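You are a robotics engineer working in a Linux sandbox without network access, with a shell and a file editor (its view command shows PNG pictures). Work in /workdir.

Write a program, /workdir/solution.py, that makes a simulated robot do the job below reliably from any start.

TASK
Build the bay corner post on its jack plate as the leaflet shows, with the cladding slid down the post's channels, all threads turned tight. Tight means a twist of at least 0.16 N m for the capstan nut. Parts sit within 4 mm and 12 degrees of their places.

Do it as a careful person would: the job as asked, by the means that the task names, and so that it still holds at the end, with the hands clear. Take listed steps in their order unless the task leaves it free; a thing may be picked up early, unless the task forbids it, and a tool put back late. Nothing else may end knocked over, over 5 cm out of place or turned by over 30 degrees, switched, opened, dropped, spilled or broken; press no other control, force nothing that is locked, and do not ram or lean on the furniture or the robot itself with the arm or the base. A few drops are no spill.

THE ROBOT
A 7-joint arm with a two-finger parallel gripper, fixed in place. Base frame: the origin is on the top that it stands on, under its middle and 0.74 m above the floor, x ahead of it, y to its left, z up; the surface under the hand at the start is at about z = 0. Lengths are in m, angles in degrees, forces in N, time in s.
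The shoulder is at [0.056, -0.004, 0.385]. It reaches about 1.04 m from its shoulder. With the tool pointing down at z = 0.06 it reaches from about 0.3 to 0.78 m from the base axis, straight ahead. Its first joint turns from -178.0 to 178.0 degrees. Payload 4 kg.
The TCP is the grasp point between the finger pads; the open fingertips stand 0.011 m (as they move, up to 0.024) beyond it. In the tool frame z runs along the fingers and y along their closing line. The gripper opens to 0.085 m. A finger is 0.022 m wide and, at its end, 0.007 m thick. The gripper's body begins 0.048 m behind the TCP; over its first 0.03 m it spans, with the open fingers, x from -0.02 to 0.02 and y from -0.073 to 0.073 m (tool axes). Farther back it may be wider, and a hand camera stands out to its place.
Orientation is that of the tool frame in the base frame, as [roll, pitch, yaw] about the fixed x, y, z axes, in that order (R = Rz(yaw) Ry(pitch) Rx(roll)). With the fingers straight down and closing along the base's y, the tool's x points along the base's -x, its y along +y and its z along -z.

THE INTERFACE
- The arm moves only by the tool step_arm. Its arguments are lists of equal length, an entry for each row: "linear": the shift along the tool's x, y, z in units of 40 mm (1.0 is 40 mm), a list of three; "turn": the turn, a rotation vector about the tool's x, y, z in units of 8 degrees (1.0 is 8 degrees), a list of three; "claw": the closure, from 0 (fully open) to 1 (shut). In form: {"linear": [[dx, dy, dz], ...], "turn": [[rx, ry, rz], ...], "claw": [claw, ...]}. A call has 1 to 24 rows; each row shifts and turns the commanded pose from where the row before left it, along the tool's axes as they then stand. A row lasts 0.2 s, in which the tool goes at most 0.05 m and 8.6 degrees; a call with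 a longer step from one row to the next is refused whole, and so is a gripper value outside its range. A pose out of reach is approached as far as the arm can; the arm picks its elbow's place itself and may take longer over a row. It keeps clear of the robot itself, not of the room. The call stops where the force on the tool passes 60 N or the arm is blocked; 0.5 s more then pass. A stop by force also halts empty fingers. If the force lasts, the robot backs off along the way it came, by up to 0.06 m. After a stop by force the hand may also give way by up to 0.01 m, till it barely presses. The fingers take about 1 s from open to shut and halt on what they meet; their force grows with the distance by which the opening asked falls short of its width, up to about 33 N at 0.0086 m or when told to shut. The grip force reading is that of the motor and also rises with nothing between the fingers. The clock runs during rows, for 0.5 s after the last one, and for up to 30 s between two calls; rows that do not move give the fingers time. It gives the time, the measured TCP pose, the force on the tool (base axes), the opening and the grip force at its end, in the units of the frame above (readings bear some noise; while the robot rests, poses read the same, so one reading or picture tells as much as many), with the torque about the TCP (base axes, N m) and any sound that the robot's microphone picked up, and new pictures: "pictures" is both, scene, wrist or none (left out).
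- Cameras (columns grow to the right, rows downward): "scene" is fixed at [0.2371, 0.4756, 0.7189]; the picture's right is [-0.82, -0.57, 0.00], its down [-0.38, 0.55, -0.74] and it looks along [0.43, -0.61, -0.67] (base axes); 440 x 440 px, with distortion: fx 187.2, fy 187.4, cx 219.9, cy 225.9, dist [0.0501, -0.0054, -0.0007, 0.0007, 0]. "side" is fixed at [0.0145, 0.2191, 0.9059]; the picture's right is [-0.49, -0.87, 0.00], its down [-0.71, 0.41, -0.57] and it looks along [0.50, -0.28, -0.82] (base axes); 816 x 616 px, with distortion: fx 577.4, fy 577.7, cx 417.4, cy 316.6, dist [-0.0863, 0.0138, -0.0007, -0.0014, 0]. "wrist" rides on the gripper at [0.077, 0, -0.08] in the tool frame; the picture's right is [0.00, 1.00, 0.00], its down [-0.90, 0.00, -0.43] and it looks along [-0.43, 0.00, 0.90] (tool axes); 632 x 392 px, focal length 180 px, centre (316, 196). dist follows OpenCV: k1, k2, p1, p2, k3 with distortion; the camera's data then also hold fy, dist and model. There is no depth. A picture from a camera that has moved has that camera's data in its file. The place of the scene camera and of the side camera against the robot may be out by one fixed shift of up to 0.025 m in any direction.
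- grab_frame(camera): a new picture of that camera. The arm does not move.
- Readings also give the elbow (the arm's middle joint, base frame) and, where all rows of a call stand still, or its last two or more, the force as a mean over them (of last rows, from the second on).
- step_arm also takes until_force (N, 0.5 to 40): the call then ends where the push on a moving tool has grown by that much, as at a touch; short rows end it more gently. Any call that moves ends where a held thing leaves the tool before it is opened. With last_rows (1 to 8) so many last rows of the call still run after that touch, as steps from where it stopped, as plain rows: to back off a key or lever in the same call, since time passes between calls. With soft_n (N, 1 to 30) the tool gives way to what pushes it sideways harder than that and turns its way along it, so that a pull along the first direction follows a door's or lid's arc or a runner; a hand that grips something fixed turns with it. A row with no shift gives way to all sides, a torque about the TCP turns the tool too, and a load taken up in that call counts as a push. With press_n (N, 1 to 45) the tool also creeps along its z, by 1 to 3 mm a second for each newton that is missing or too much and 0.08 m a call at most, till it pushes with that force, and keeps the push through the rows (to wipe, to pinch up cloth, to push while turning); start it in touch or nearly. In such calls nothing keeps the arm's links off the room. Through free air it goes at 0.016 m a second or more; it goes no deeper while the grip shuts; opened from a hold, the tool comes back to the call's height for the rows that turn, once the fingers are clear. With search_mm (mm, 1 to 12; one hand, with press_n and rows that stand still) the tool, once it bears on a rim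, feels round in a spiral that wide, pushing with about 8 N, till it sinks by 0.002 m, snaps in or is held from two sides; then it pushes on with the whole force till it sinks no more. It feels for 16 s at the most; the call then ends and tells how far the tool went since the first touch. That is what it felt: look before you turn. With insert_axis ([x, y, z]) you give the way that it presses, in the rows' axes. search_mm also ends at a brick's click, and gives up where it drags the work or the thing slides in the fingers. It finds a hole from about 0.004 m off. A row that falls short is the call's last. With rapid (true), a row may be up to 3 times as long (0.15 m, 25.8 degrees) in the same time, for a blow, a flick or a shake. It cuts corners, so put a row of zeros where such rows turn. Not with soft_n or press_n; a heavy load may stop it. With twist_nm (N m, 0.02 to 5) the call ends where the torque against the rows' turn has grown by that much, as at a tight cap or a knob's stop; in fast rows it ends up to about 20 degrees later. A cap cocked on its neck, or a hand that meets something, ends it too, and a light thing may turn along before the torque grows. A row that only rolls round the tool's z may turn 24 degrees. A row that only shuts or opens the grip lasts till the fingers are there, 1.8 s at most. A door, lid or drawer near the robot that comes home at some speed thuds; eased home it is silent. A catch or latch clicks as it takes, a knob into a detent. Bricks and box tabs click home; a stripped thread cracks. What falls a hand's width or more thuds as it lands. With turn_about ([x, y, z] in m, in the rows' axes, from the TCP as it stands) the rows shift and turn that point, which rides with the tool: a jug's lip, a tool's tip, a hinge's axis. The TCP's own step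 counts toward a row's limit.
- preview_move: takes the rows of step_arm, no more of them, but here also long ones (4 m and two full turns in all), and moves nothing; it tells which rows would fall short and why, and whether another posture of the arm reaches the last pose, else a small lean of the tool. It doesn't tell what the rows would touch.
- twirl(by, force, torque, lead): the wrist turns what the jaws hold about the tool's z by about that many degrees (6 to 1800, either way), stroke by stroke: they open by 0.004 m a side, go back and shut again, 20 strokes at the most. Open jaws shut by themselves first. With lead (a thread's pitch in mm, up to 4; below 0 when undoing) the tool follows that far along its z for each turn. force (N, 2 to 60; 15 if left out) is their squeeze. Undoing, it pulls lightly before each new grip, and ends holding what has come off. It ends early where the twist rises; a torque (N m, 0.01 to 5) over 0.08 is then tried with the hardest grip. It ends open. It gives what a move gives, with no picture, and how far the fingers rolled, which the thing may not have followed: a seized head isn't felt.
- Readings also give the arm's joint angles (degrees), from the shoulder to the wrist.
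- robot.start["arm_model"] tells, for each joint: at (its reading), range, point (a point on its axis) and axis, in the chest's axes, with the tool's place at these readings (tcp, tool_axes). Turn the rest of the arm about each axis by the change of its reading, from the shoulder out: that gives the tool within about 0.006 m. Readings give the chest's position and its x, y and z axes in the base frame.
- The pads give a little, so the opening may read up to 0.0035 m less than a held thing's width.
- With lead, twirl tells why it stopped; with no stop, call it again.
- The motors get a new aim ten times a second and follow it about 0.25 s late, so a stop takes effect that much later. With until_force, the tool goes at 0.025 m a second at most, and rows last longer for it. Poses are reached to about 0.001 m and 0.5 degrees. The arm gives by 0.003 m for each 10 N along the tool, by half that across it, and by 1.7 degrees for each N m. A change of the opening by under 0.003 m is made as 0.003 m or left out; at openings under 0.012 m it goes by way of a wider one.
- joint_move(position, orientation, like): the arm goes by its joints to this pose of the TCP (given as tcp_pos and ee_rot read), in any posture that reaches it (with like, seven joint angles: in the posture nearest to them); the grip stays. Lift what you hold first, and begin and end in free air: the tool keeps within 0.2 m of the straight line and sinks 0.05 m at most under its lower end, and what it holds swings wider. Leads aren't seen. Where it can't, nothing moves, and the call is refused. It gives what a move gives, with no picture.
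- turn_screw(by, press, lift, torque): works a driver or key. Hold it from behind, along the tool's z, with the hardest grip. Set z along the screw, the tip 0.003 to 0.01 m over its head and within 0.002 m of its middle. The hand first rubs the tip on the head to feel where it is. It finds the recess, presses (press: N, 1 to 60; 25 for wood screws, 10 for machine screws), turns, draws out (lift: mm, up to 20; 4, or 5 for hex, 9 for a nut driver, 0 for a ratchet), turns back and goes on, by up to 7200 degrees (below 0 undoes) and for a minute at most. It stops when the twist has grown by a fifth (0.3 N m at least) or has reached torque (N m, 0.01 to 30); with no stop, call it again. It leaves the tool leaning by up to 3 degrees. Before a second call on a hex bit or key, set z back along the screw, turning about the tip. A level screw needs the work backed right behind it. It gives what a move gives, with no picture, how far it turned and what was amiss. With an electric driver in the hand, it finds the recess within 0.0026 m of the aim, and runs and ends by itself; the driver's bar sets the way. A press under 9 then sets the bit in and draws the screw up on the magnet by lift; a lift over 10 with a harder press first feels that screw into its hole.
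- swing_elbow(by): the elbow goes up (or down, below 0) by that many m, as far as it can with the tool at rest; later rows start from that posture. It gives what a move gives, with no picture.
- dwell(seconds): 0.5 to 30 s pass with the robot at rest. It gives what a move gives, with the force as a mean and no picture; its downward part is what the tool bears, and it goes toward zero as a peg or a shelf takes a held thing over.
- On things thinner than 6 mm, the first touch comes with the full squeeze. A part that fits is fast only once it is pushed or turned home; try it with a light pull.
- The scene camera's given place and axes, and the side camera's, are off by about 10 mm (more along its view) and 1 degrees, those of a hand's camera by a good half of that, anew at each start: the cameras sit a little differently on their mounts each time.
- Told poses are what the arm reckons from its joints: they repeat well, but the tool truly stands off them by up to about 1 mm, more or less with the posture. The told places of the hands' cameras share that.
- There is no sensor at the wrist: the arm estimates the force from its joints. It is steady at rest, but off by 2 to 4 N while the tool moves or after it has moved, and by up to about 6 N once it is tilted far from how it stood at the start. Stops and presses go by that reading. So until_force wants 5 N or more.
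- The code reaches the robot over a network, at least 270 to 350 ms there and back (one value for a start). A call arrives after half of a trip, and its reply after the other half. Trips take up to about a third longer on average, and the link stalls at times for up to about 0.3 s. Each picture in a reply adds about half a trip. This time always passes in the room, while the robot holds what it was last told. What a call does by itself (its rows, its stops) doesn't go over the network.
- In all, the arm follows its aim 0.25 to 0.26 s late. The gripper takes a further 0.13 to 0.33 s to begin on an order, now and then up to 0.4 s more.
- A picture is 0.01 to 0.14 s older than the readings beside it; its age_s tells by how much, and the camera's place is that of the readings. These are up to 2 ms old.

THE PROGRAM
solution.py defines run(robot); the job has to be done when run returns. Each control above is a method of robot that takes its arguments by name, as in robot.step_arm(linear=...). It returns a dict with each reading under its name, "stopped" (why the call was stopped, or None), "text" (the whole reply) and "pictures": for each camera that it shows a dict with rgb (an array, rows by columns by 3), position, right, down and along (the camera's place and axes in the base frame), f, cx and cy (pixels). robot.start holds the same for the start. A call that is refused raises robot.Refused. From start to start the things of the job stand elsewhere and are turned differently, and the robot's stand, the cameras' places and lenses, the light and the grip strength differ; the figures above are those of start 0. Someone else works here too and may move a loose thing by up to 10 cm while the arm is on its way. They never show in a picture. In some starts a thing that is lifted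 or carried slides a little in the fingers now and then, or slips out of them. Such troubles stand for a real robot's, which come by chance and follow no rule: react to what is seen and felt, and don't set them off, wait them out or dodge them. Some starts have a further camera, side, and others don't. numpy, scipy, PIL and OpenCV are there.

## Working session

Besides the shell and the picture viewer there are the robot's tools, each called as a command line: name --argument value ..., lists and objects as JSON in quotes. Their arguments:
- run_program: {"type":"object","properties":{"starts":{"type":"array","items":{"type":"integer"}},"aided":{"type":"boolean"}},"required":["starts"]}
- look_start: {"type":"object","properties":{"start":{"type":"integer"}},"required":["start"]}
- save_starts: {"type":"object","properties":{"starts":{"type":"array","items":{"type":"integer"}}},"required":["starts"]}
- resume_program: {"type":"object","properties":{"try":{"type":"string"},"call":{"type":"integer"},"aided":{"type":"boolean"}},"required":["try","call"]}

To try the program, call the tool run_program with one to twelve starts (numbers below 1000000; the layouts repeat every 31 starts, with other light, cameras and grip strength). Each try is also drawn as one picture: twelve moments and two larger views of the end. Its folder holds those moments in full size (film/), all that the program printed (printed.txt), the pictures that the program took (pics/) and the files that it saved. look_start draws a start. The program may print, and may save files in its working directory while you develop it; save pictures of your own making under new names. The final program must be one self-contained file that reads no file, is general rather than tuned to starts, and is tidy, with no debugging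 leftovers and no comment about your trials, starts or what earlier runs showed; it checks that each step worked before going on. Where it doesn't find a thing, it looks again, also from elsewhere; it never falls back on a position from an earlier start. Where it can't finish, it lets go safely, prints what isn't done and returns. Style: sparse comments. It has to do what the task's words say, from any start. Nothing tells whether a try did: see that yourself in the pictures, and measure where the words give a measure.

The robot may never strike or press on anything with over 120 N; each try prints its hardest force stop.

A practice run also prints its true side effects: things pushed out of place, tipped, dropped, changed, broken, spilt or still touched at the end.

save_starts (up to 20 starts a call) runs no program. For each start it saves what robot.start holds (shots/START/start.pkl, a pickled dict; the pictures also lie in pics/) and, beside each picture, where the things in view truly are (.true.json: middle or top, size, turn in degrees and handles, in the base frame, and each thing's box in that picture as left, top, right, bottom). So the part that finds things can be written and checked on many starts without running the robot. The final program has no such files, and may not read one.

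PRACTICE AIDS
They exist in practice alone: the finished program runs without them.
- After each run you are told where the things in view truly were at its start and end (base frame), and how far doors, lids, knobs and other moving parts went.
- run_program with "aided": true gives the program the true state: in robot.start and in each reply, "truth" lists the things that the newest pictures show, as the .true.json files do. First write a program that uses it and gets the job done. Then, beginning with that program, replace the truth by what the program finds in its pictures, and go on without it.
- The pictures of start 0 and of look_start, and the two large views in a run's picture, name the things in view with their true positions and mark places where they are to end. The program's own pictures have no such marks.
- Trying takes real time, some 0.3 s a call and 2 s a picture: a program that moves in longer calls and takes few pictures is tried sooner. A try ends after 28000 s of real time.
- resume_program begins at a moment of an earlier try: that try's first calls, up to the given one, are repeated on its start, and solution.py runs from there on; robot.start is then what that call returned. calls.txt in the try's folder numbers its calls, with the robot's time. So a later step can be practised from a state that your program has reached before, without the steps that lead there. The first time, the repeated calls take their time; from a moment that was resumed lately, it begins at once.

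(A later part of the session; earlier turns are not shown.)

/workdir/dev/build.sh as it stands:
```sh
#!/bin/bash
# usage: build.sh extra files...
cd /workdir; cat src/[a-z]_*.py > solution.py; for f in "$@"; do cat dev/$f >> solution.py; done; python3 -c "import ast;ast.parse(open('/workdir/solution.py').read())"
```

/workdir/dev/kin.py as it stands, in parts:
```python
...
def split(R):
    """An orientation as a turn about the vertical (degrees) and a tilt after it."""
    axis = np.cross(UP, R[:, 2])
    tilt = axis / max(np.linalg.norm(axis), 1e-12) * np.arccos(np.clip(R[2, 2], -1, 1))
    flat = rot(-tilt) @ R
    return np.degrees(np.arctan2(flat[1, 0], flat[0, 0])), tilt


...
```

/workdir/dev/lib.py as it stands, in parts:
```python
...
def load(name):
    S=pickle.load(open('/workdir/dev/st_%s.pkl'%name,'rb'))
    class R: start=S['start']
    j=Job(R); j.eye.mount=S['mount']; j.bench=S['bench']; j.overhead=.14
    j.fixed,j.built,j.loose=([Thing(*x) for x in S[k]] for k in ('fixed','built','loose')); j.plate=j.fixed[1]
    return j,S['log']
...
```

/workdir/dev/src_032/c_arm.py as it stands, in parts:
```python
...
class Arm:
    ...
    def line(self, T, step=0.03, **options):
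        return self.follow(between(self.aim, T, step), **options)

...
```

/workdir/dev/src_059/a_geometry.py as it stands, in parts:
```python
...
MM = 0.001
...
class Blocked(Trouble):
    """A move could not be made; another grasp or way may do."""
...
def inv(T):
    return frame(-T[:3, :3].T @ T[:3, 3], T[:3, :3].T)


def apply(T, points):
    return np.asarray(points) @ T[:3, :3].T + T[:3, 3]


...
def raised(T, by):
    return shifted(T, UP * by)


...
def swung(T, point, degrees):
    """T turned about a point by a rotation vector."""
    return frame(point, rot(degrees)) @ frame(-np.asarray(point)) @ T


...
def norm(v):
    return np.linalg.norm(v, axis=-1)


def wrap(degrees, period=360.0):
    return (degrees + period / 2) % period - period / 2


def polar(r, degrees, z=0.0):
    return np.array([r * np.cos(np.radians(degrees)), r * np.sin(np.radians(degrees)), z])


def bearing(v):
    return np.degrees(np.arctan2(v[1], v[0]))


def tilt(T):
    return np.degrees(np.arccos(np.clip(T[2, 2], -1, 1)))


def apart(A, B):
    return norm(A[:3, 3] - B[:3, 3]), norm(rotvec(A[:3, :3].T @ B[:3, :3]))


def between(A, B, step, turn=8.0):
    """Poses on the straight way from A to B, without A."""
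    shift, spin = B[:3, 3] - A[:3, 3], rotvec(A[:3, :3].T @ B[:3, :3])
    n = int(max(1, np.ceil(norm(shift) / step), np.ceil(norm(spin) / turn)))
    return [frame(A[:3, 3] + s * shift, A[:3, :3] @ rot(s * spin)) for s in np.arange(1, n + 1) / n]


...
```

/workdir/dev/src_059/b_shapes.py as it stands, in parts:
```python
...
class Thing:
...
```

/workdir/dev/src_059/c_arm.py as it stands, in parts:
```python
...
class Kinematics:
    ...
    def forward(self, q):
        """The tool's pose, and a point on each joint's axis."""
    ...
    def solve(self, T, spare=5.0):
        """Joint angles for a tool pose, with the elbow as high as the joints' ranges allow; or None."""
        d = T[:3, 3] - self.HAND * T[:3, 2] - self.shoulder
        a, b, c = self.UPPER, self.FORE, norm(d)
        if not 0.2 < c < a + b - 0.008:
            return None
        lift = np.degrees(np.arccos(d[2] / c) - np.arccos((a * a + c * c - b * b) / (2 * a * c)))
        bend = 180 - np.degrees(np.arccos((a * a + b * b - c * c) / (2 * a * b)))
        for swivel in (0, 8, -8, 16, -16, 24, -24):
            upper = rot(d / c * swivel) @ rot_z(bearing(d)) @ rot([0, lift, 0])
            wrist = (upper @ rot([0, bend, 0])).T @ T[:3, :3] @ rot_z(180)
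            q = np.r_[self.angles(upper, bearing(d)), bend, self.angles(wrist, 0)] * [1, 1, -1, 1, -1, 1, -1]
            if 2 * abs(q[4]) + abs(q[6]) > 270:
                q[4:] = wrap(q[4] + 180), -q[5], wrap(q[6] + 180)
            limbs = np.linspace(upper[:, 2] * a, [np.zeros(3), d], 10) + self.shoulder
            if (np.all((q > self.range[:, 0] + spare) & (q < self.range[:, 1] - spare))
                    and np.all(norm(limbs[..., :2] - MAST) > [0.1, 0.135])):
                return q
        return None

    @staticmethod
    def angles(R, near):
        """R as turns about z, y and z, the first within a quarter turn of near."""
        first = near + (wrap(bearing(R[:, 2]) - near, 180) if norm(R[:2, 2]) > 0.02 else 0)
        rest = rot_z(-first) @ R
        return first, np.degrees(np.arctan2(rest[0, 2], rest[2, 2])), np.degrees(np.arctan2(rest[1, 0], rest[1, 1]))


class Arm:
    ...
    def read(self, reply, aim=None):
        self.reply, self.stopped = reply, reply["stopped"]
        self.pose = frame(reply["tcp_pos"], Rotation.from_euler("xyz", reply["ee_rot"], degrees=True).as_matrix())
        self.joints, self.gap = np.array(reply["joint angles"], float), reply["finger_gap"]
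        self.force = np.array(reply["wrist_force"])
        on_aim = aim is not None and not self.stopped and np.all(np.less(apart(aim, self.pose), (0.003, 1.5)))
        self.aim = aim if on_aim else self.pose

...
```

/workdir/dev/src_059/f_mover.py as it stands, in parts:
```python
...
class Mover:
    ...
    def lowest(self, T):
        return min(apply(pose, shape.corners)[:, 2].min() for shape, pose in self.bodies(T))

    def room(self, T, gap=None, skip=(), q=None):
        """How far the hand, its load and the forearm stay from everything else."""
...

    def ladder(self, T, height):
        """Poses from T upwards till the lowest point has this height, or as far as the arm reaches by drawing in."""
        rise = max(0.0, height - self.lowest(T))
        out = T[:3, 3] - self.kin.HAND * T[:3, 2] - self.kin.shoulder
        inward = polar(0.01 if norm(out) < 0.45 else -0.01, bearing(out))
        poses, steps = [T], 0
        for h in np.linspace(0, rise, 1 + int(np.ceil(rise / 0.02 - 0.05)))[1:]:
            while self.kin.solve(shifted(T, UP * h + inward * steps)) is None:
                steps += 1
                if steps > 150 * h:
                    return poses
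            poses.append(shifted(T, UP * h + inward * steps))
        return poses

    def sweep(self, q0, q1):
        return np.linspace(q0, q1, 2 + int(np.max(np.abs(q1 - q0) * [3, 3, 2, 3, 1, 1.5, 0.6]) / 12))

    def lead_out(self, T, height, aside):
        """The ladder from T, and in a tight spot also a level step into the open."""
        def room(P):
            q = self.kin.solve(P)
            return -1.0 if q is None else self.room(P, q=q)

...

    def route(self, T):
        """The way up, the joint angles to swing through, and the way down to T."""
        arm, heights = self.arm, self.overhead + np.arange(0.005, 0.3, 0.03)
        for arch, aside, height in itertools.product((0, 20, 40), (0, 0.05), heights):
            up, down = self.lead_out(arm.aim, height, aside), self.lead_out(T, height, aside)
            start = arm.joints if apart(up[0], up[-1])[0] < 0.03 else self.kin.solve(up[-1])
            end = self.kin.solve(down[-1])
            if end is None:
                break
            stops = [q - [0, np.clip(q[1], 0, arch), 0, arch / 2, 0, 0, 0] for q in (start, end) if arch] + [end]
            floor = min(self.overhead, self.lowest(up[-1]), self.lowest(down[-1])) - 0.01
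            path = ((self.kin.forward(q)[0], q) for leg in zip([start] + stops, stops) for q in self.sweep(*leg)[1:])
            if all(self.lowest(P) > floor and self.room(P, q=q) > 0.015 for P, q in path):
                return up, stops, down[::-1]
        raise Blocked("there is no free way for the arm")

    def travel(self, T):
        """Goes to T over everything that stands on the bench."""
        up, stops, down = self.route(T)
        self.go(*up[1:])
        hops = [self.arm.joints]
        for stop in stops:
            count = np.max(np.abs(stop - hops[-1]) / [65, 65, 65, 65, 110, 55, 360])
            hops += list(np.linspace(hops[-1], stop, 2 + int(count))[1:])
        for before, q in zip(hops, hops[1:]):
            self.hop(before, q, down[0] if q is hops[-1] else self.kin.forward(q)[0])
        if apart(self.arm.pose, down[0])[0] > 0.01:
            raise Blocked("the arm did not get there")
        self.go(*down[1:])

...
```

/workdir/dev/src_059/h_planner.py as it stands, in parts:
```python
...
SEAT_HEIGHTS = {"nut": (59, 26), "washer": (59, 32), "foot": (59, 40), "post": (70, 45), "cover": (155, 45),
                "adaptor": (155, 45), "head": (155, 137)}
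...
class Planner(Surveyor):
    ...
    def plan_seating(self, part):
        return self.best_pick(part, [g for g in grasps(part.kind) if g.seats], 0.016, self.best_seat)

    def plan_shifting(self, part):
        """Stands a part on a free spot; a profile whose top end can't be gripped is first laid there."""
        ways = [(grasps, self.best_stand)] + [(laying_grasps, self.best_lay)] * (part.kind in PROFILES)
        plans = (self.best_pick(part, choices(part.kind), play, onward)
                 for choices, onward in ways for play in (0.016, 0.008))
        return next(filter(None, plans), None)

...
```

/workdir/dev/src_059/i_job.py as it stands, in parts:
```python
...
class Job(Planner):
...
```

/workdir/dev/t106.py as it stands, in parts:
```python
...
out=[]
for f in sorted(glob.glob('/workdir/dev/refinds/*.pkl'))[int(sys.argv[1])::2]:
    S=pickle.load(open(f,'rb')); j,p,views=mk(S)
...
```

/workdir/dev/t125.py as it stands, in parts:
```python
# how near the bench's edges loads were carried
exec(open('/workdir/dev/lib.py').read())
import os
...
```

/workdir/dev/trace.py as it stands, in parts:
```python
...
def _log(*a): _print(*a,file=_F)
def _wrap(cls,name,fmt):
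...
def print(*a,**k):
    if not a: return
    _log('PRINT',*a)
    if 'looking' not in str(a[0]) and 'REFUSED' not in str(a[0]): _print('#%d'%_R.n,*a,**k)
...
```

```bash
cd /workdir; python3 - <<'E'
p='src/f_mover.py'; s=open(p).read()
a=s.index('    def route(self, T):'); b=s.index('    def travel(self, T):')
s=s[:a]+'''    def fingers_down(self, T):
        """T turned about the TCP till the fingers point straight down, with nothing lower than before."""
        P = swung(T, T[:3, 3], polar(180 - tilt(T), bearing(T[:3, 2]) + 90))
        return raised(P, max(0.0, self.lowest(T) - self.lowest(P)))

    def route(self, T):
        """The way up, the joint angles to swing through, and the way down to T; for a load, over the bench."""
        arm, heights, loaded = self.arm, self.overhead + np.arange(0.005, 0.3, 0.03), bool(self.held)
        inside = min(0.16, self.from_edges(arm.aim), self.from_edges(T))
        margins = [inside - 0.025, inside - 0.07] * loaded + [-np.inf]
        for margin, arch, aside, height, plumb in itertools.product(margins, (0, 20, 40), (0, 0.05), heights,
                                                                    {False, loaded}):
            up, down = self.lead_out(arm.aim, height, aside), self.lead_out(T, height, aside)
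            start = arm.joints if apart(up[0], up[-1])[0] < 0.03 else self.kin.solve(up[-1])
            end = self.kin.solve(down[-1])
            if end is None:
                break
            vias = [self.kin.solve(self.fingers_down(way[-1])) for way in (up, down)] if plumb else [start, end]
            stops = [q - [0, np.clip(q[1], 0, arch), 0, arch / 2, 0, 0, 0]
                     for q in vias if q is not None and (arch or plumb)] + [end]
            floor = min(self.overhead, self.lowest(up[-1]), self.lowest(down[-1])) - 0.01
            path = [(self.kin.forward(q)[0], q) for leg in zip([start] + stops, stops) for q in self.sweep(*leg)[1:]]
            if (all(self.from_edges(P) > margin for P, _ in path)
                    and all(self.lowest(P) > floor and self.room(P, q=q) > 0.015 for P, q in path)):
                return up, stops, down[::-1]
        raise Blocked("there is no free way for the arm")

'''+s[b:]
s=s.replace('''    def ladder(self, T, height):''','''    def from_edges(self, T):
        """How far inside the bench's open edges the load is, with the tool at T."""
        if not self.held:
            return np.inf
        x, y, _ = apply(inv(self.bench) @ T @ self.grip, self.held.shape.middle)
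        return min(0.66 - x, y + 0.41)

    def ladder(self, T, height):''')
open(p,'w').write(s)
E
cat > dev/t126.py <<'E'
# loaded routes, old against new, on the saved refind states
exec(open('/workdir/dev/lib.py').read())
import time,re,textwrap
old=open('/workdir/dev/src_059/f_mover.py').read(); old=textwrap.dedent(old[old.index('    def route('):old.index('    def travel(')]); exec(old.replace('def route','def old_route'))
def stats(j,f,T):
    t0=time.time()
    try: up,stops,down=f(j,T)
    except Blocked: return 'BLOCKED %.1fs'%(time.time()-t0),None
    t=time.time()-t0; start=j.kin.solve(up[-1])
    qs=[q for leg in zip([start]+stops,stops) for q in j.sweep(*leg)]; P=[j.kin.forward(q)[0] for q in qs]
    e=min(j.from_edges(p) for p in P); L=sum(len(between(a,b,.03)) for a,b in zip(P,P[1:]))
    return 'edge %5.2f low<=%.2f stops %d rows %3d %.1fs'%(e,max(j.lowest(p) for p in P),len(stops),L,t),e
for f in sorted(glob.glob('/workdir/dev/refinds/*.pkl'))[int(sys.argv[1])::2]:
    S=pickle.load(open(f,'rb'))
    if S['found'] is None: continue
    class R: start=S['start']
    j=Job(R); j.bench=S['bench']; j.overhead=.14
    j.fixed,j.built,j.loose=([Thing(*x) for x in S[k]] for k in ('fixed','built','loose')); j.plate=j.fixed[1]
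    p=Thing(S['kind'],S['found']); j.loose.append(p)
    try: plan=j.plan_seating(p)
    except StopIteration: plan=None
    seat=bool(plan); plan=plan or j.plan_shifting(p)
    if not plan: continue
    j.held,j.grip=p,inv(plan.grasp.pose); j.arm.aim=j.arm.pose=p.pose@plan.grasp.pose; j.arm.joints=j.kin.solve(j.arm.aim); j.arm.gap=plan.grasp.width
    if seat: m,r=np.array(SEAT_HEIGHTS[p.kind])*MM; T=raised(j.seat(p,plan.goal),m+.025-r)@inv(j.grip)
    else: T=j.ladder(plan.goal@inv(j.grip),.145)[-1]
    a,b=stats(j,old_route,T),stats(j,Job.route,T)
    print('%-14s %-7s %s ends %.2f %.2f | %s | %s'%(f.split('/')[-1][:-4].replace('_start',' '),p.kind,'seat ' if seat else 'stand',j.from_edges(j.arm.aim),j.from_edges(T),a[0],b[0]),flush=True)
E
(python3 dev/t126.py 0 > /tmp/a.txt 2>&1 & python3 dev/t126.py 1 > /tmp/b.txt 2>&1; wait); cat /tmp/a.txt /tmp/b.txt | wc -l; cat /tmp/a.txt /tmp/b.txt | awk -F'|' '{split($2,a," "); split($3,b," "); if (a[2]!=b[2] || a[2]<0.13 || /BLOCK/ || !/\|/) print}'
```

```text
142
034 263_375    adaptor stand ends 0.38 0.41 | edge  0.38 low<=0.21 stops 1 rows  22 0.1s | edge  0.29 low<=0.19 stops 3 rows  38 0.1s
048 12_231     washer  seat  ends 0.20 0.41 | edge  0.11 low<=0.20 stops 1 rows  33 0.0s | edge  0.20 low<=0.33 stops 1 rows  18 0.1s
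048 18_308     washer  stand ends 0.23 0.23 | edge  0.23 low<=0.24 stops 1 rows  24 0.1s | edge  0.21 low<=0.18 stops 3 rows  39 0.1s
048 18_382     washer  stand ends 0.23 0.23 | edge  0.23 low<=0.24 stops 1 rows  24 0.1s | edge  0.21 low<=0.18 stops 3 rows  39 0.1s
048 18_448     washer  stand ends 0.23 0.23 | edge  0.23 low<=0.24 stops 1 rows  24 0.1s | edge  0.21 low<=0.18 stops 3 rows  39 0.1s
048 18_519     washer  stand ends 0.24 0.23 | edge  0.23 low<=0.24 stops 1 rows  21 0.1s | edge  0.21 low<=0.18 stops 3 rows  39 0.1s
048 18_61      nut     stand ends 0.17 0.16 | edge -0.21 low<=0.20 stops 1 rows  35 0.0s | edge  0.17 low<=0.24 stops 1 rows  23 0.1s
048 21_68      nut     stand ends 0.18 0.18 | edge -0.12 low<=0.24 stops 1 rows  34 0.1s | edge  0.18 low<=0.27 stops 1 rows  25 0.1s
048 2_188      washer  seat  ends 0.20 0.41 | edge  0.12 low<=0.24 stops 1 rows  29 0.1s | edge  0.12 low<=0.24 stops 1 rows  29 1.3s
048 2_267      washer  seat  ends 0.24 0.41 | edge  0.13 low<=0.24 stops 1 rows  31 0.1s | edge  0.24 low<=0.42 stops 1 rows  30 0.2s
048 5_109      nut     stand ends 0.19 0.19 | edge -0.11 low<=0.20 stops 1 rows  35 0.0s | edge  0.19 low<=0.27 stops 1 rows  23 0.1s
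048 5_263      washer  seat  ends 0.19 0.41 | edge  0.10 low<=0.20 stops 1 rows  36 0.0s | edge  0.19 low<=0.33 stops 1 rows  18 0.1s
048 8_112      nut     stand ends 0.17 0.18 | edge -0.13 low<=0.24 stops 1 rows  34 0.1s | edge  0.17 low<=0.33 stops 1 rows  24 0.1s
050 10_419     cover   stand ends 0.46 0.53 | edge  0.42 low<=0.33 stops 1 rows  22 0.2s | edge  0.46 low<=0.21 stops 3 rows  42 0.4s
050 10_575     adaptor stand ends 0.39 0.19 | edge -0.05 low<=0.24 stops 1 rows  40 0.0s | edge -0.04 low<=0.21 stops 3 rows  47 3.5s
050 16_307     cover   stand ends 0.19 0.19 | edge  0.17 low<=0.24 stops 1 rows  17 0.1s | edge  0.19 low<=0.21 stops 3 rows  45 0.1s
050 20_442     adaptor stand ends 0.38 0.16 | edge  0.16 low<=0.24 stops 1 rows  18 0.1s | edge  0.14 low<=0.20 stops 3 rows  40 0.2s
050 25_770     head    stand ends 0.33 0.44 | edge  0.26 low<=0.30 stops 1 rows  43 0.1s | edge  0.31 low<=0.24 stops 3 rows  51 0.3s
050 3_386      adaptor stand ends 0.54 0.44 | edge  0.44 low<=0.27 stops 1 rows  31 0.1s | edge  0.32 low<=0.26 stops 3 rows  49 0.4s
050 7_621      head    stand ends 0.41 0.44 | edge  0.23 low<=0.33 stops 1 rows  36 0.2s | edge  0.32 low<=0.27 stops 3 rows  46 0.4s
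034 263_341    adaptor stand ends 0.38 0.41 | edge  0.35 low<=0.21 stops 1 rows  18 0.0s | edge  0.38 low<=0.18 stops 3 rows  35 0.1s
036 268_206    post    stand ends 0.27 0.21 | edge -0.13 low<=0.24 stops 1 rows  45 0.0s | edge -0.02 low<=0.19 stops 3 rows  57 2.7s
048 12_60      nut     stand ends 0.20 0.20 | edge  0.20 low<=0.24 stops 1 rows  21 0.1s | edge  0.19 low<=0.18 stops 3 rows  34 0.1s
048 18_196     washer  stand ends 0.23 0.23 | edge  0.23 low<=0.24 stops 1 rows  23 0.1s | edge  0.21 low<=0.18 stops 3 rows  39 0.1s
048 18_273     washer  stand ends 0.23 0.23 | edge  0.23 low<=0.24 stops 1 rows  24 0.1s | edge  0.21 low<=0.18 stops 3 rows  39 0.1s
048 21_176     washer  seat  ends 0.19 0.41 | edge  0.00 low<=0.24 stops 1 rows  40 0.1s | edge  0.19 low<=0.29 stops 1 rows  28 0.1s
048 2_61       nut     stand ends 0.19 0.19 | edge  0.09 low<=0.30 stops 1 rows  22 0.2s | edge  0.14 low<=0.42 stops 3 rows  38 0.7s
050 10_451     cover   stand ends 0.43 0.53 | edge  0.42 low<=0.21 stops 1 rows  28 0.1s | edge  0.41 low<=0.18 stops 3 rows  37 0.2s
050 10_617     adaptor stand ends 0.03 0.18 | edge  0.03 low<=0.27 stops 1 rows  24 0.1s | edge  0.03 low<=0.27 stops 1 rows  24 0.1s
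050 13_346     adaptor stand ends 0.44 0.44 | edge  0.44 low<=0.24 stops 1 rows  23 0.1s | edge  0.20 low<=0.18 stops 3 rows  45 0.2s
050 16_369     cover   stand ends 0.21 0.18 | edge  0.18 low<=0.23 stops 1 rows  16 0.1s | edge  0.14 low<=0.21 stops 3 rows  28 0.2s
050 16_454     cover   stand ends 0.12 0.19 | edge -0.20 low<=0.21 stops 1 rows  38 0.1s | edge  0.12 low<=0.29 stops 1 rows  28 0.1s
050 20_352     adaptor stand ends 0.09 0.16 | edge  0.09 low<=0.21 stops 1 rows  19 0.1s | edge  0.06 low<=0.18 stops 3 rows  25 0.1s
050 25_288     post    stand ends 0.19 0.19 | edge -0.08 low<=0.24 stops 1 rows  32 0.1s | edge  0.18 low<=0.38 stops 1 rows  23 0.2s
050 3_497      head    stand ends 0.33 0.30 | edge -0.06 low<=0.30 stops 1 rows  43 0.1s | edge  0.07 low<=0.24 stops 3 rows  51 2.9s
050 7_246      post    stand ends 0.17 0.17 | edge -0.09 low<=0.24 stops 1 rows  31 0.1s | edge  0.16 low<=0.42 stops 1 rows  22 0.2s
050 7_376      cover   stand ends 0.19 0.19 | edge  0.18 low<=0.27 stops 1 rows  34 0.1s | edge  0.19 low<=0.18 stops 3 rows  39 0.2s
050 7_506      adaptor stand ends 0.18 0.18 | edge  0.13 low<=0.24 stops 1 rows  27 0.1s | edge  0.15 low<=0.20 stops 3 rows  34 0.1s
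```

```bash
cd /workdir; cat > dev/t127.py <<'E'
exec(open('/workdir/dev/t126.py').read().split('for f in sorted')[0])
np.set_printoptions(precision=0)
for n in '048_start18_61 048_start5_263 050_start10_575 036_start268_206 048_start21_176 050_start16_454 050_start25_288 050_start3_497 050_start7_246 048_start2_61'.split():
    S=pickle.load(open('/workdir/dev/refinds/%s.pkl'%n,'rb'))
    class R: start=S['start']
    j=Job(R); j.bench=S['bench']; j.overhead=.14
    j.fixed,j.built,j.loose=([Thing(*x) for x in S[k]] for k in ('fixed','built','loose')); j.plate=j.fixed[1]
    p=Thing(S['kind'],S['found']); j.loose.append(p)
    plan=j.plan_seating(p); seat=bool(plan); plan=plan or j.plan_shifting(p)
    j.held,j.grip=p,inv(plan.grasp.pose); j.arm.aim=j.arm.pose=p.pose@plan.grasp.pose; j.arm.joints=j.kin.solve(j.arm.aim); j.arm.gap=plan.grasp.width
    if seat: m,r=np.array(SEAT_HEIGHTS[p.kind])*MM; T=raised(j.seat(p,plan.goal),m+.025-r)@inv(j.grip)
    else: T=j.ladder(plan.goal@inv(j.grip),.145)[-1]
    up=j.ladder(j.arm.aim,.145)[-1]
    print(n,p.kind); 
    for tag,P in (('pick',j.arm.aim),('up',up),('plumb',j.fingers_down(up)),('plumb',j.fingers_down(T)),('end',T),('goal',T if seat else plan.goal@inv(j.grip))): print('   %-6s'%tag,j.kin.solve(P),'lean %.0f'%(180-tilt(P)))
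print(j.kin.range)
E
python3 dev/t127.py; grep -n "joints allow" -r dev/*.py | head -3
```

```text
048_start18_61 nut
   pick   [-71.  68.   0. 110.  94. -49.  -4.] lean 49
   up     [-71.  46.   0. 115. 107. -51. -24.] lean 49
   plumb  [-41.  36.   0. 101.  -0.  42.  61.] lean 0
   plumb  [-39.  38.  -0.  98.  -0.  44.  -1.] lean 0
   end    [-39.  68.   0.  47.  -0. 105.  -1.] lean 40
   goal   [-39.  82.   0.  42.  -0.  95.  -0.] lean 40
048_start5_263 washer
   pick   [-77.  75.  -0. 102. 100. -60.  -3.] lean 59
   up     [-77.  54.   0. 111. 107. -63. -16.] lean 59
   plumb  [-42.  37.   0. 101.  -0.  42.  64.] lean 0
   plumb  [ -8.  43.   0. 105.  -0.  32.  -7.] lean 0
   end    [-10.  61.   0.  70.  -3.  79.  -4.] lean 30
   goal   [-10.  61.   0.  70.  -3.  79.  -4.] lean 30
050_start10_575 adaptor
   pick   [-22.  80.   0.  30.  -2.  91.  -6.] lean 20
   up     [-22.  71.  -0.  24.  -2. 106.  -6.] lean 20
   plumb  [-21.  49.  -0.  64.  -0.  67.  -7.] lean 0
   plumb  [-43.  30.   0. 100.  -0.  49.  53.] lean 0
   end    [-83.  52.  -0. 123.  95. -70.  -6.] lean 70
   goal   [-83.  75.   0. 113.  90. -70.   9.] lean 70
036_start268_206 post
   pick   [57. 84. -0. 26. 20. 75. 72.] lean 20
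   up     [57. 73. -0. 25. 20. 87. 76.] lean 20
   plumb  [49. 67.  0. 30.  0. 83. 86.] lean 0
   plumb  [ 54.  42.   0.  80.  -0.  58. -54.] lean 0
   end    [ 86.  55.  -0. 106. -93. -70.  20.] lean 70
   goal   [ 86.  75.  -0.  98. -89. -70.   8.] lean 70
048_start21_176 washer
   pick   [  76.   75.    0.  100. -104.  -60.    6.] lean 59
   up     [  76.   54.    0.  109. -110.  -63.   18.] lean 59
   plumb  [ 42.  37.   0. 101.   0.  42. -67.] lean 0
   plumb  [15. 49.  0. 88. -0. 43. 60.] lean 0
   end    [28. 63.  0. 65. 22. 74. 37.] lean 30
   goal   [28. 63.  0. 65. 22. 74. 37.] lean 30
050_start16_454 cover
   pick   [ 84.  69.   0. 109. -98. -60.   3.] lean 60
   up     [  84.   47.   -0.  115. -106.  -63.   20.] lean 60
   plumb  [ 49.  30.  -0.  97.   0.  53. -61.] lean 0
   plumb  [36. 35.  0. 86. -0. 58.  4.] lean 0
   end    [ 37.  60.   0.  47.   2. 102.   3.] lean 30
   goal   [37. 71.  0. 51.  1. 88.  2.] lean 30
050_start25_288 post
   pick   [40. 74. -0. 55.  0. 80.  0.] lean 30
   up     [40. 61. -0. 56.  0. 93.  0.] lean 30
   plumb  [39. 37. -0. 93. -0. 50.  1.] lean 0
   plumb  [ 40.  33.  -0.  98.  -0.  49. -40.] lean 0
   end    [ 73.  44.   0. 132. -75. -59.   4.] lean 60
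   goal   [ 73.  69.  -0. 126. -65. -65. -16.] lean 60
050_start3_497 head
   pick   [-40.  71.   0.  82. -30.  68. -19.] lean 45
   up     [-40.  54.  -0.  86. -28.  78. -25.] lean 45
   plumb  [-19.  31.   0. 113.  -0.  36. -61.] lean 0
   plumb  [-25.  30.  -0. 115.  -0.  35.  55.] lean 0
   end    [-72.  61.   0. 127. 100. -71.   7.] lean 72
   goal   [-72.  83.  -0. 114.  96. -69.  18.] lean 72
050_start7_246 post
   pick   [ 41.  56.   0. 104.  -0.  40.  -0.] lean 20
   up     [ 41.  39.  -0. 103.  -0.  58.  -0.] lean 20
   plumb  [ 41.  24.   0. 121.   0.  35.  -1.] lean 0
   plumb  [ 42.  20.  -0. 123.  -0.  37. -62.] lean 0
   end    [  95.   53.   -0.  130. -114.  -69.   -3.] lean 70
   goal   [  95.   77.   -0.  120. -108.  -64.  -17.] lean 70
048_start2_61 nut
   pick   [ -52.   92.    0.  138.   19. -111.   -1.] lean 63
   up     [-52.  57.  -0. 138.  18. -78. -12.] lean 63
   plumb  [-41.  44.   0.  84.  -0.  52.  -7.] lean 0
   plumb  [-39.  38.   0.  97.  -0.  45. -16.] lean 0
   end    [-43.  59.  -0.  62.  -6.  88. -10.] lean 30
   goal   [-43.  73.   0.  61.  -6.  76.  -9.] lean 30
[[-175.  175.]
 [-126.  126.]
 [-175.  175.]
 [   2.  145.]
 [-175.  175.]
 [-117.  117.]
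 [-175.  175.]]
dev/dbg.py:17:    extra=[l for l in o['text'].split('\n') if l.split(':')[0] not in ('time','tcp_pos','ee_rot','wrist_force','wrist_torque','finger_gap','grasp_force','joint angles','elbow',"joints allow a turn about the tool's z of",'chest position','chest axes')]
```

```bash
cd /workdir; cp dev/src_059/f_mover.py src/f_mover.py; python3 - <<'E'
p='src/c_arm.py'; s=open(p).read()
s=s.replace('''                q[4:] = wrap(q[4] + 180), -q[5], wrap(q[6] + 180)
''','''                q = self.twin(q)
''')
s=s.replace('''    @staticmethod
    def angles(R, near):''','''    def straight(self, q0, q1):
        """Postures on the way from q0 to q1: the wrist turns evenly, and the arm keeps the TCP on a straight line."""
        def tcp(q):
            return self.forward(q)[0][:3, 3]

        stops, joints = np.linspace(q0, q1, 5)[1:-1], np.eye(7)[[0, 1, 3]]
        for q, point in zip(stops, np.linspace(tcp(q0), tcp(q1), 5)[1:]):
            for _ in range(7):
                slopes = np.array([tcp(q + joint) for joint in joints]) - tcp(q)
                step = np.clip((point - tcp(q)) @ np.linalg.pinv(slopes), -10, 10) @ joints
                q[:] = np.clip(q + step, self.range[:, 0] + 5, self.range[:, 1] - 5)
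        return list(stops)

    @staticmethod
    def twin(q):
        """The same pose with the wrist turned over."""
        return np.r_[q[:4], wrap(q[4] + 180), -q[5], wrap(q[6] + 180)]

    @staticmethod
    def angles(R, near):''')
open(p,'w').write(s)
p='src/f_mover.py'; s=open(p).read()
a=s.index('    def route(self, T):'); b=s.index('    def travel(self, T):')
s=s[:a]+'''    def route(self, T):
        """The way up, the joint angles to swing through, and the way down to T. A load keeps over the bench."""
        def path(stops):
            return [(self.kin.forward(q)[0], q) for leg in zip(stops, stops[1:]) for q in self.sweep(*leg)[1:]]

        arm, heights = self.arm, self.overhead + np.arange(0.005, 0.3, 0.03)
        margins = [min(0.16, self.from_edges(arm.aim), self.from_edges(T)) - 0.04] if self.held else []
        for margin, arch, aside, height in itertools.product(margins + [None], (0, 20, 40), (0, 0.05), heights):
            up, down = self.lead_out(arm.aim, height, aside), self.lead_out(T, height, aside)
            start = arm.joints if apart(up[0], up[-1])[0] < 0.03 else self.kin.solve(up[-1])
            start = min(start, self.kin.twin(start), key=lambda q: norm(q - arm.joints))
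            end = self.kin.solve(down[-1])
            if end is None:
                break
            vias = [q - [0, np.clip(q[1], 0, arch), 0, arch / 2, 0, 0, 0] for q in (start, end) if arch]
            if margin is not None and any(self.from_edges(P) < margin for P, _ in path([start, *vias, end])):
                vias = self.kin.straight(start, end)
            floor = min(self.overhead, self.lowest(up[-1]), self.lowest(down[-1])) - 0.01
            if all(self.lowest(P) > floor and self.room(P, q=q) > 0.015 for P, q in path([start, *vias, end])):
                return up, vias + [end], down[::-1]
        raise Blocked("there is no free way for the arm")

'''+s[b:]
s=s.replace('''    def ladder(self, T, height):''','''    def from_edges(self, T):
        """How far inside the bench's open edges the load is, with the tool at T."""
        x, y, _ = apply(inv(self.bench) @ T @ self.grip, self.held.shape.middle)
        return min(0.66 - x, y + 0.41)

    def ladder(self, T, height):''')
open(p,'w').write(s)
p='dev/t126.py'; s=open(p).read()
s=s.replace("start=j.kin.solve(up[-1])","start=j.kin.solve(up[-1]); start=min(start,j.kin.twin(start),key=lambda q:norm(q-j.arm.joints))")
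open(p,'w').write(s)
E
(python3 dev/t126.py 0 > /tmp/a.txt 2>&1 & python3 dev/t126.py 1 > /tmp/b.txt 2>&1; wait); cat /tmp/a.txt /tmp/b.txt | wc -l; cat /tmp/a.txt /tmp/b.txt | awk -F'|' '{split($2,a," "); split($3,b," "); if (a[2]!=b[2] || a[3]!=b[3] || a[2]<0.13 || /BLOCK/ || !/\|/) print}'
```

```text
142
034 263_375    adaptor stand ends 0.38 0.41 | edge  0.15 low<=0.21 stops 1 rows  27 0.1s | edge  0.38 low<=0.24 stops 1 rows  22 0.1s
034 263_487    head    seat  ends 0.43 0.41 | edge  0.41 low<=0.21 stops 1 rows  30 0.1s | edge  0.41 low<=0.19 stops 1 rows  28 0.1s
048 12_231     washer  seat  ends 0.20 0.41 | edge  0.11 low<=0.20 stops 1 rows  33 0.1s | edge  0.20 low<=0.17 stops 4 rows  33 0.1s
048 18_61      nut     stand ends 0.17 0.16 | edge -0.21 low<=0.20 stops 1 rows  35 0.0s | edge  0.13 low<=0.14 stops 4 rows  33 0.1s
048 21_68      nut     stand ends 0.18 0.18 | edge -0.12 low<=0.24 stops 1 rows  34 0.1s | edge  0.15 low<=0.18 stops 4 rows  33 0.1s
048 2_188      washer  seat  ends 0.20 0.41 | edge  0.12 low<=0.24 stops 1 rows  29 0.1s | edge  0.12 low<=0.24 stops 1 rows  29 0.1s
048 5_109      nut     stand ends 0.19 0.19 | edge -0.11 low<=0.20 stops 1 rows  35 0.0s | edge  0.17 low<=0.14 stops 4 rows  33 0.1s
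048 5_263      washer  seat  ends 0.19 0.41 | edge  0.10 low<=0.20 stops 1 rows  36 0.0s | edge  0.19 low<=0.17 stops 4 rows  35 0.1s
048 8_112      nut     stand ends 0.17 0.18 | edge -0.13 low<=0.24 stops 1 rows  34 0.1s | edge  0.15 low<=0.18 stops 4 rows  34 0.1s
050 10_575     adaptor stand ends 0.39 0.19 | edge -0.05 low<=0.24 stops 1 rows  40 0.0s | edge  0.19 low<=0.18 stops 4 rows  44 0.1s
050 16_421     cover   stand ends 0.20 0.18 | edge -0.13 low<=0.21 stops 1 rows  33 0.1s | edge  0.12 low<=0.21 stops 4 rows  31 0.2s
036 268_206    post    stand ends 0.27 0.21 | edge -0.13 low<=0.24 stops 1 rows  45 0.0s | edge  0.20 low<=0.18 stops 4 rows  36 0.1s
046 316_194    cover   stand ends 0.16 0.17 | edge -0.02 low<=0.24 stops 1 rows  34 0.2s | edge  0.15 low<=0.18 stops 4 rows  33 0.2s
048 21_176     washer  seat  ends 0.19 0.41 | edge  0.00 low<=0.24 stops 1 rows  40 0.1s | edge  0.19 low<=0.18 stops 4 rows  33 0.2s
048 2_61       nut     stand ends 0.19 0.19 | edge  0.09 low<=0.30 stops 1 rows  22 0.1s | edge  0.18 low<=0.18 stops 4 rows  30 0.1s
050 10_617     adaptor stand ends 0.03 0.18 | edge -0.27 low<=0.29 stops 1 rows  39 0.1s | edge  0.04 low<=0.18 stops 4 rows  37 0.1s
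050 13_346     adaptor stand ends 0.44 0.44 | edge  0.44 low<=0.24 stops 1 rows  23 0.1s | edge  0.39 low<=0.18 stops 4 rows  36 0.2s
050 16_454     cover   stand ends 0.12 0.19 | edge -0.20 low<=0.21 stops 1 rows  38 0.1s | edge  0.11 low<=0.18 stops 4 rows  37 0.2s
050 20_352     adaptor stand ends 0.09 0.16 | edge  0.09 low<=0.21 stops 1 rows  19 0.1s | edge  0.09 low<=0.21 stops 1 rows  19 0.1s
050 25_288     post    stand ends 0.19 0.19 | edge -0.08 low<=0.24 stops 1 rows  32 0.1s | edge  0.16 low<=0.17 stops 4 rows  30 0.2s
050 25_428     cover   stand ends 0.18 0.18 | edge -0.19 low<=0.18 stops 1 rows  35 0.0s | edge  0.10 low<=0.21 stops 4 rows  42 0.2s
050 25_584     adaptor stand ends 0.18 0.18 | edge -0.18 low<=0.18 stops 1 rows  37 0.0s | edge  0.10 low<=0.22 stops 4 rows  41 0.2s
050 3_497      head    stand ends 0.33 0.30 | edge -0.06 low<=0.30 stops 1 rows  43 0.1s | edge  0.28 low<=0.18 stops 4 rows  37 0.1s
050 7_246      post    stand ends 0.17 0.17 | edge -0.09 low<=0.24 stops 1 rows  31 0.1s | edge  0.12 low<=0.19 stops 4 rows  31 0.3s
050 7_506      adaptor stand ends 0.18 0.18 | edge  0.13 low<=0.24 stops 1 rows  27 0.1s | edge  0.16 low<=0.21 stops 4 rows  26 0.1s
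```

```bash
cd /workdir; python3 - <<'E'
p='src/f_mover.py'; s=open(p).read()
a=s.index('    def from_edges(self, T):'); b=s.index('    def ladder(')
s=s[:a]+'''    def swings_out(self, poses):
        """Whether this way takes the load towards an open edge of the bench."""
        x, y, _ = np.transpose([apply(inv(self.bench) @ T @ self.grip, self.held.shape.middle) for T in poses])
        inside = np.minimum(0.66 - x, y + 0.41)
        return inside.min() < min(0.16, inside[0], inside[-1]) - 0.04

'''+s[b:]
s=s.replace('''        margins = [min(0.16, self.from_edges(arm.aim), self.from_edges(T)) - 0.04] if self.held else []
        for margin, arch, aside, height in itertools.product(margins + [None], (0, 20, 40), (0, 0.05), heights):
''','''        steering = (True, False) if self.held else (False,)
        for steer, arch, aside, height in itertools.product(steering, (0, 20, 40), (0, 0.05), heights):
''')
s=s.replace('''            if margin is not None and any(self.from_edges(P) < margin for P, _ in path([start, *vias, end])):
''','''            if steer and self.swings_out([up[-1]] + [P for P, _ in path([start, *vias, end])]):
''')
open(p,'w').write(s)
p='dev/t126.py'; s=open(p).read()
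s=s.replace("def stats(","def _fe(s,T):\n    x,y,_=apply(inv(s.bench)@T@s.grip,s.held.shape.middle); return min(.66-x,y+.41)\nJob.from_edges=_fe\ndef stats(")
open(p,'w').write(s)
E
diff -r dev/src_059 src; cat dev/chaos.py
(python3 dev/t126.py 0 > /tmp/a.txt 2>&1 & python3 dev/t126.py 1 > /tmp/b.txt 2>&1; wait); cat /tmp/a.txt /tmp/b.txt | wc -l; cat /tmp/a.txt /tmp/b.txt | awk -F'|' '{split($3,b," "); if (b[2]<0.12 || /BLOCK/ || !/\|/) print}'
```

```text
diff -r dev/src_059/c_arm.py src/c_arm.py
40c40
<                 q[4:] = wrap(q[4] + 180), -q[5], wrap(q[6] + 180)
---
>                 q = self.twin(q)
45a46,63
> 
>     def straight(self, q0, q1):
>         """Postures on the way from q0 to q1: the wrist turns evenly, and the arm keeps the TCP on a straight line."""
>         def tcp(q):
>             return self.forward(q)[0][:3, 3]
> 
>         stops, joints = np.linspace(q0, q1, 5)[1:-1], np.eye(7)[[0, 1, 3]]
>         for q, point in zip(stops, np.linspace(tcp(q0), tcp(q1), 5)[1:]):
>             for _ in range(7):
>                 slopes = np.array([tcp(q + joint) for joint in joints]) - tcp(q)
>                 step = np.clip((point - tcp(q)) @ np.linalg.pinv(slopes), -10, 10) @ joints
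>                 q[:] = np.clip(q + step, self.range[:, 0] + 5, self.range[:, 1] - 5)
>         return list(stops)
> 
>     @staticmethod
>     def twin(q):
>         """The same pose with the wrist turned over."""
>         return np.r_[q[:4], wrap(q[4] + 180), -q[5], wrap(q[6] + 180)]
diff -r dev/src_059/f_mover.py src/f_mover.py
42a43,48
>     def swings_out(self, poses):
>         """Whether this way takes the load towards an open edge of the bench."""
>         x, y, _ = np.transpose([apply(inv(self.bench) @ T @ self.grip, self.held.shape.middle) for T in poses])
>         inside = np.minimum(0.66 - x, y + 0.41)
>         return inside.min() < min(0.16, inside[0], inside[-1]) - 0.04
> 
72c78,81
<         """The way up, the joint angles to swing through, and the way down to T."""
---
>         """The way up, the joint angles to swing through, and the way down to T. A load keeps over the bench."""
>         def path(stops):
>             return [(self.kin.forward(q)[0], q) for leg in zip(stops, stops[1:]) for q in self.sweep(*leg)[1:]]
> 
74c83,84
<         for arch, aside, height in itertools.product((0, 20, 40), (0, 0.05), heights):
---
>         steering = (True, False) if self.held else (False,)
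>         for steer, arch, aside, height in itertools.product(steering, (0, 20, 40), (0, 0.05), heights):
76a87
>             start = min(start, self.kin.twin(start), key=lambda q: norm(q - arm.joints))
80c91,93
<             stops = [q - [0, np.clip(q[1], 0, arch), 0, arch / 2, 0, 0, 0] for q in (start, end) if arch] + [end]
---
>             vias = [q - [0, np.clip(q[1], 0, arch), 0, arch / 2, 0, 0, 0] for q in (start, end) if arch]
>             if steer and self.swings_out([up[-1]] + [P for P, _ in path([start, *vias, end])]):
>                 vias = self.kin.straight(start, end)
82,84c95,96
<             path = ((self.kin.forward(q)[0], q) for leg in zip([start] + stops, stops) for q in self.sweep(*leg)[1:])
<             if all(self.lowest(P) > floor and self.room(P, q=q) > 0.015 for P, q in path):
<                 return up, stops, down[::-1]
---
>             if all(self.lowest(P) > floor and self.room(P, q=q) > 0.015 for P, q in path([start, *vias, end])):
>                 return up, vias + [end], down[::-1]

_rng=None; _done=set()
def _drop(s,how):
    _log('CHAOS',s.held.kind,how,_rel(s,s.arm.pose@s.grip))
    s.arm.open_to(s.width+0.02); s.arm.follow([raised(s.arm.aim,.0)]*3); s.arm.follow([raised(s.arm.aim,.02),raised(s.arm.aim,.04)]); s.arm.open_to(0); s.check_move()
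_ins=Job.insert
def _ins2(s,part,turn):
    global _rng
    if _rng is None: _rng=np.random.default_rng(int(abs(s.plate.pose[0,3])*1e7))
    if id(part) not in _done:
        _done.add(id(part)); u=_rng.random()
        mouth, rest = np.array(SEAT_HEIGHTS[part.kind]) * MM
        T=raised(s.seat(part, turn), mouth + 0.025 - rest) @ inv(s.grip)
        if u<.45:
            up,end,down=s.route(T); s.go(*up[1:]); q=s.arm.joints+(end[-1]-s.arm.joints)*_rng.uniform(.2,.85)
            P=raised(s.kin.forward(q)[0],.015); s.travel(P); s.go(P@frame(R=rot([_rng.uniform(-12,12),_rng.uniform(-25,25),0])))
            _drop(s,'travel')
        elif u<.6:
            s.travel(T); s.align(part,turn,np.zeros(3)); s.lower(raised(s.arm.aim,-.004-_rng.uniform(.3,.8)*(mouth-rest)),8,.005); _drop(s,'inside')
    return _ins(s,part,turn)
Job.insert=_ins2
142
050 10_617     adaptor stand ends 0.03 0.18 | edge -0.27 low<=0.29 stops 1 rows  39 0.1s | edge  0.04 low<=0.18 stops 4 rows  37 0.1s
050 16_454     cover   stand ends 0.12 0.19 | edge -0.20 low<=0.21 stops 1 rows  38 0.1s | edge  0.11 low<=0.18 stops 4 rows  37 0.2s
050 20_352     adaptor stand ends 0.09 0.16 | edge  0.09 low<=0.21 stops 1 rows  19 0.1s | edge  0.09 low<=0.21 stops 1 rows  19 0.1s
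050 25_428     cover   stand ends 0.18 0.18 | edge -0.19 low<=0.18 stops 1 rows  35 0.0s | edge  0.10 low<=0.21 stops 4 rows  42 0.2s
050 25_584     adaptor stand ends 0.18 0.18 | edge -0.18 low<=0.18 stops 1 rows  37 0.0s | edge  0.10 low<=0.22 stops 4 rows  41 0.2s
```

```bash
cd /workdir; cat > dev/hops.py <<'E'

_wrap(Kinematics,'straight',lambda s,r,a,b:'STEER %s -> %s'%(np.round(a),np.round(b)))
_sw=Arm.swing
def _sw2(s,T,q):
    a=s.joints; P=s.pose; r=_sw(s,T,q)
    if s.claw==1: _log('#%d'%_R.n,'LOADED SWING',r,np.round(a),np.round(q),np.round(s.joints),'%.3f %.0f'%apart(P,T))
    return r
Arm.swing=_sw2
E
dev/build.sh dbg.py trace.py hops.py chaos.py
```

```text
(no output)
```

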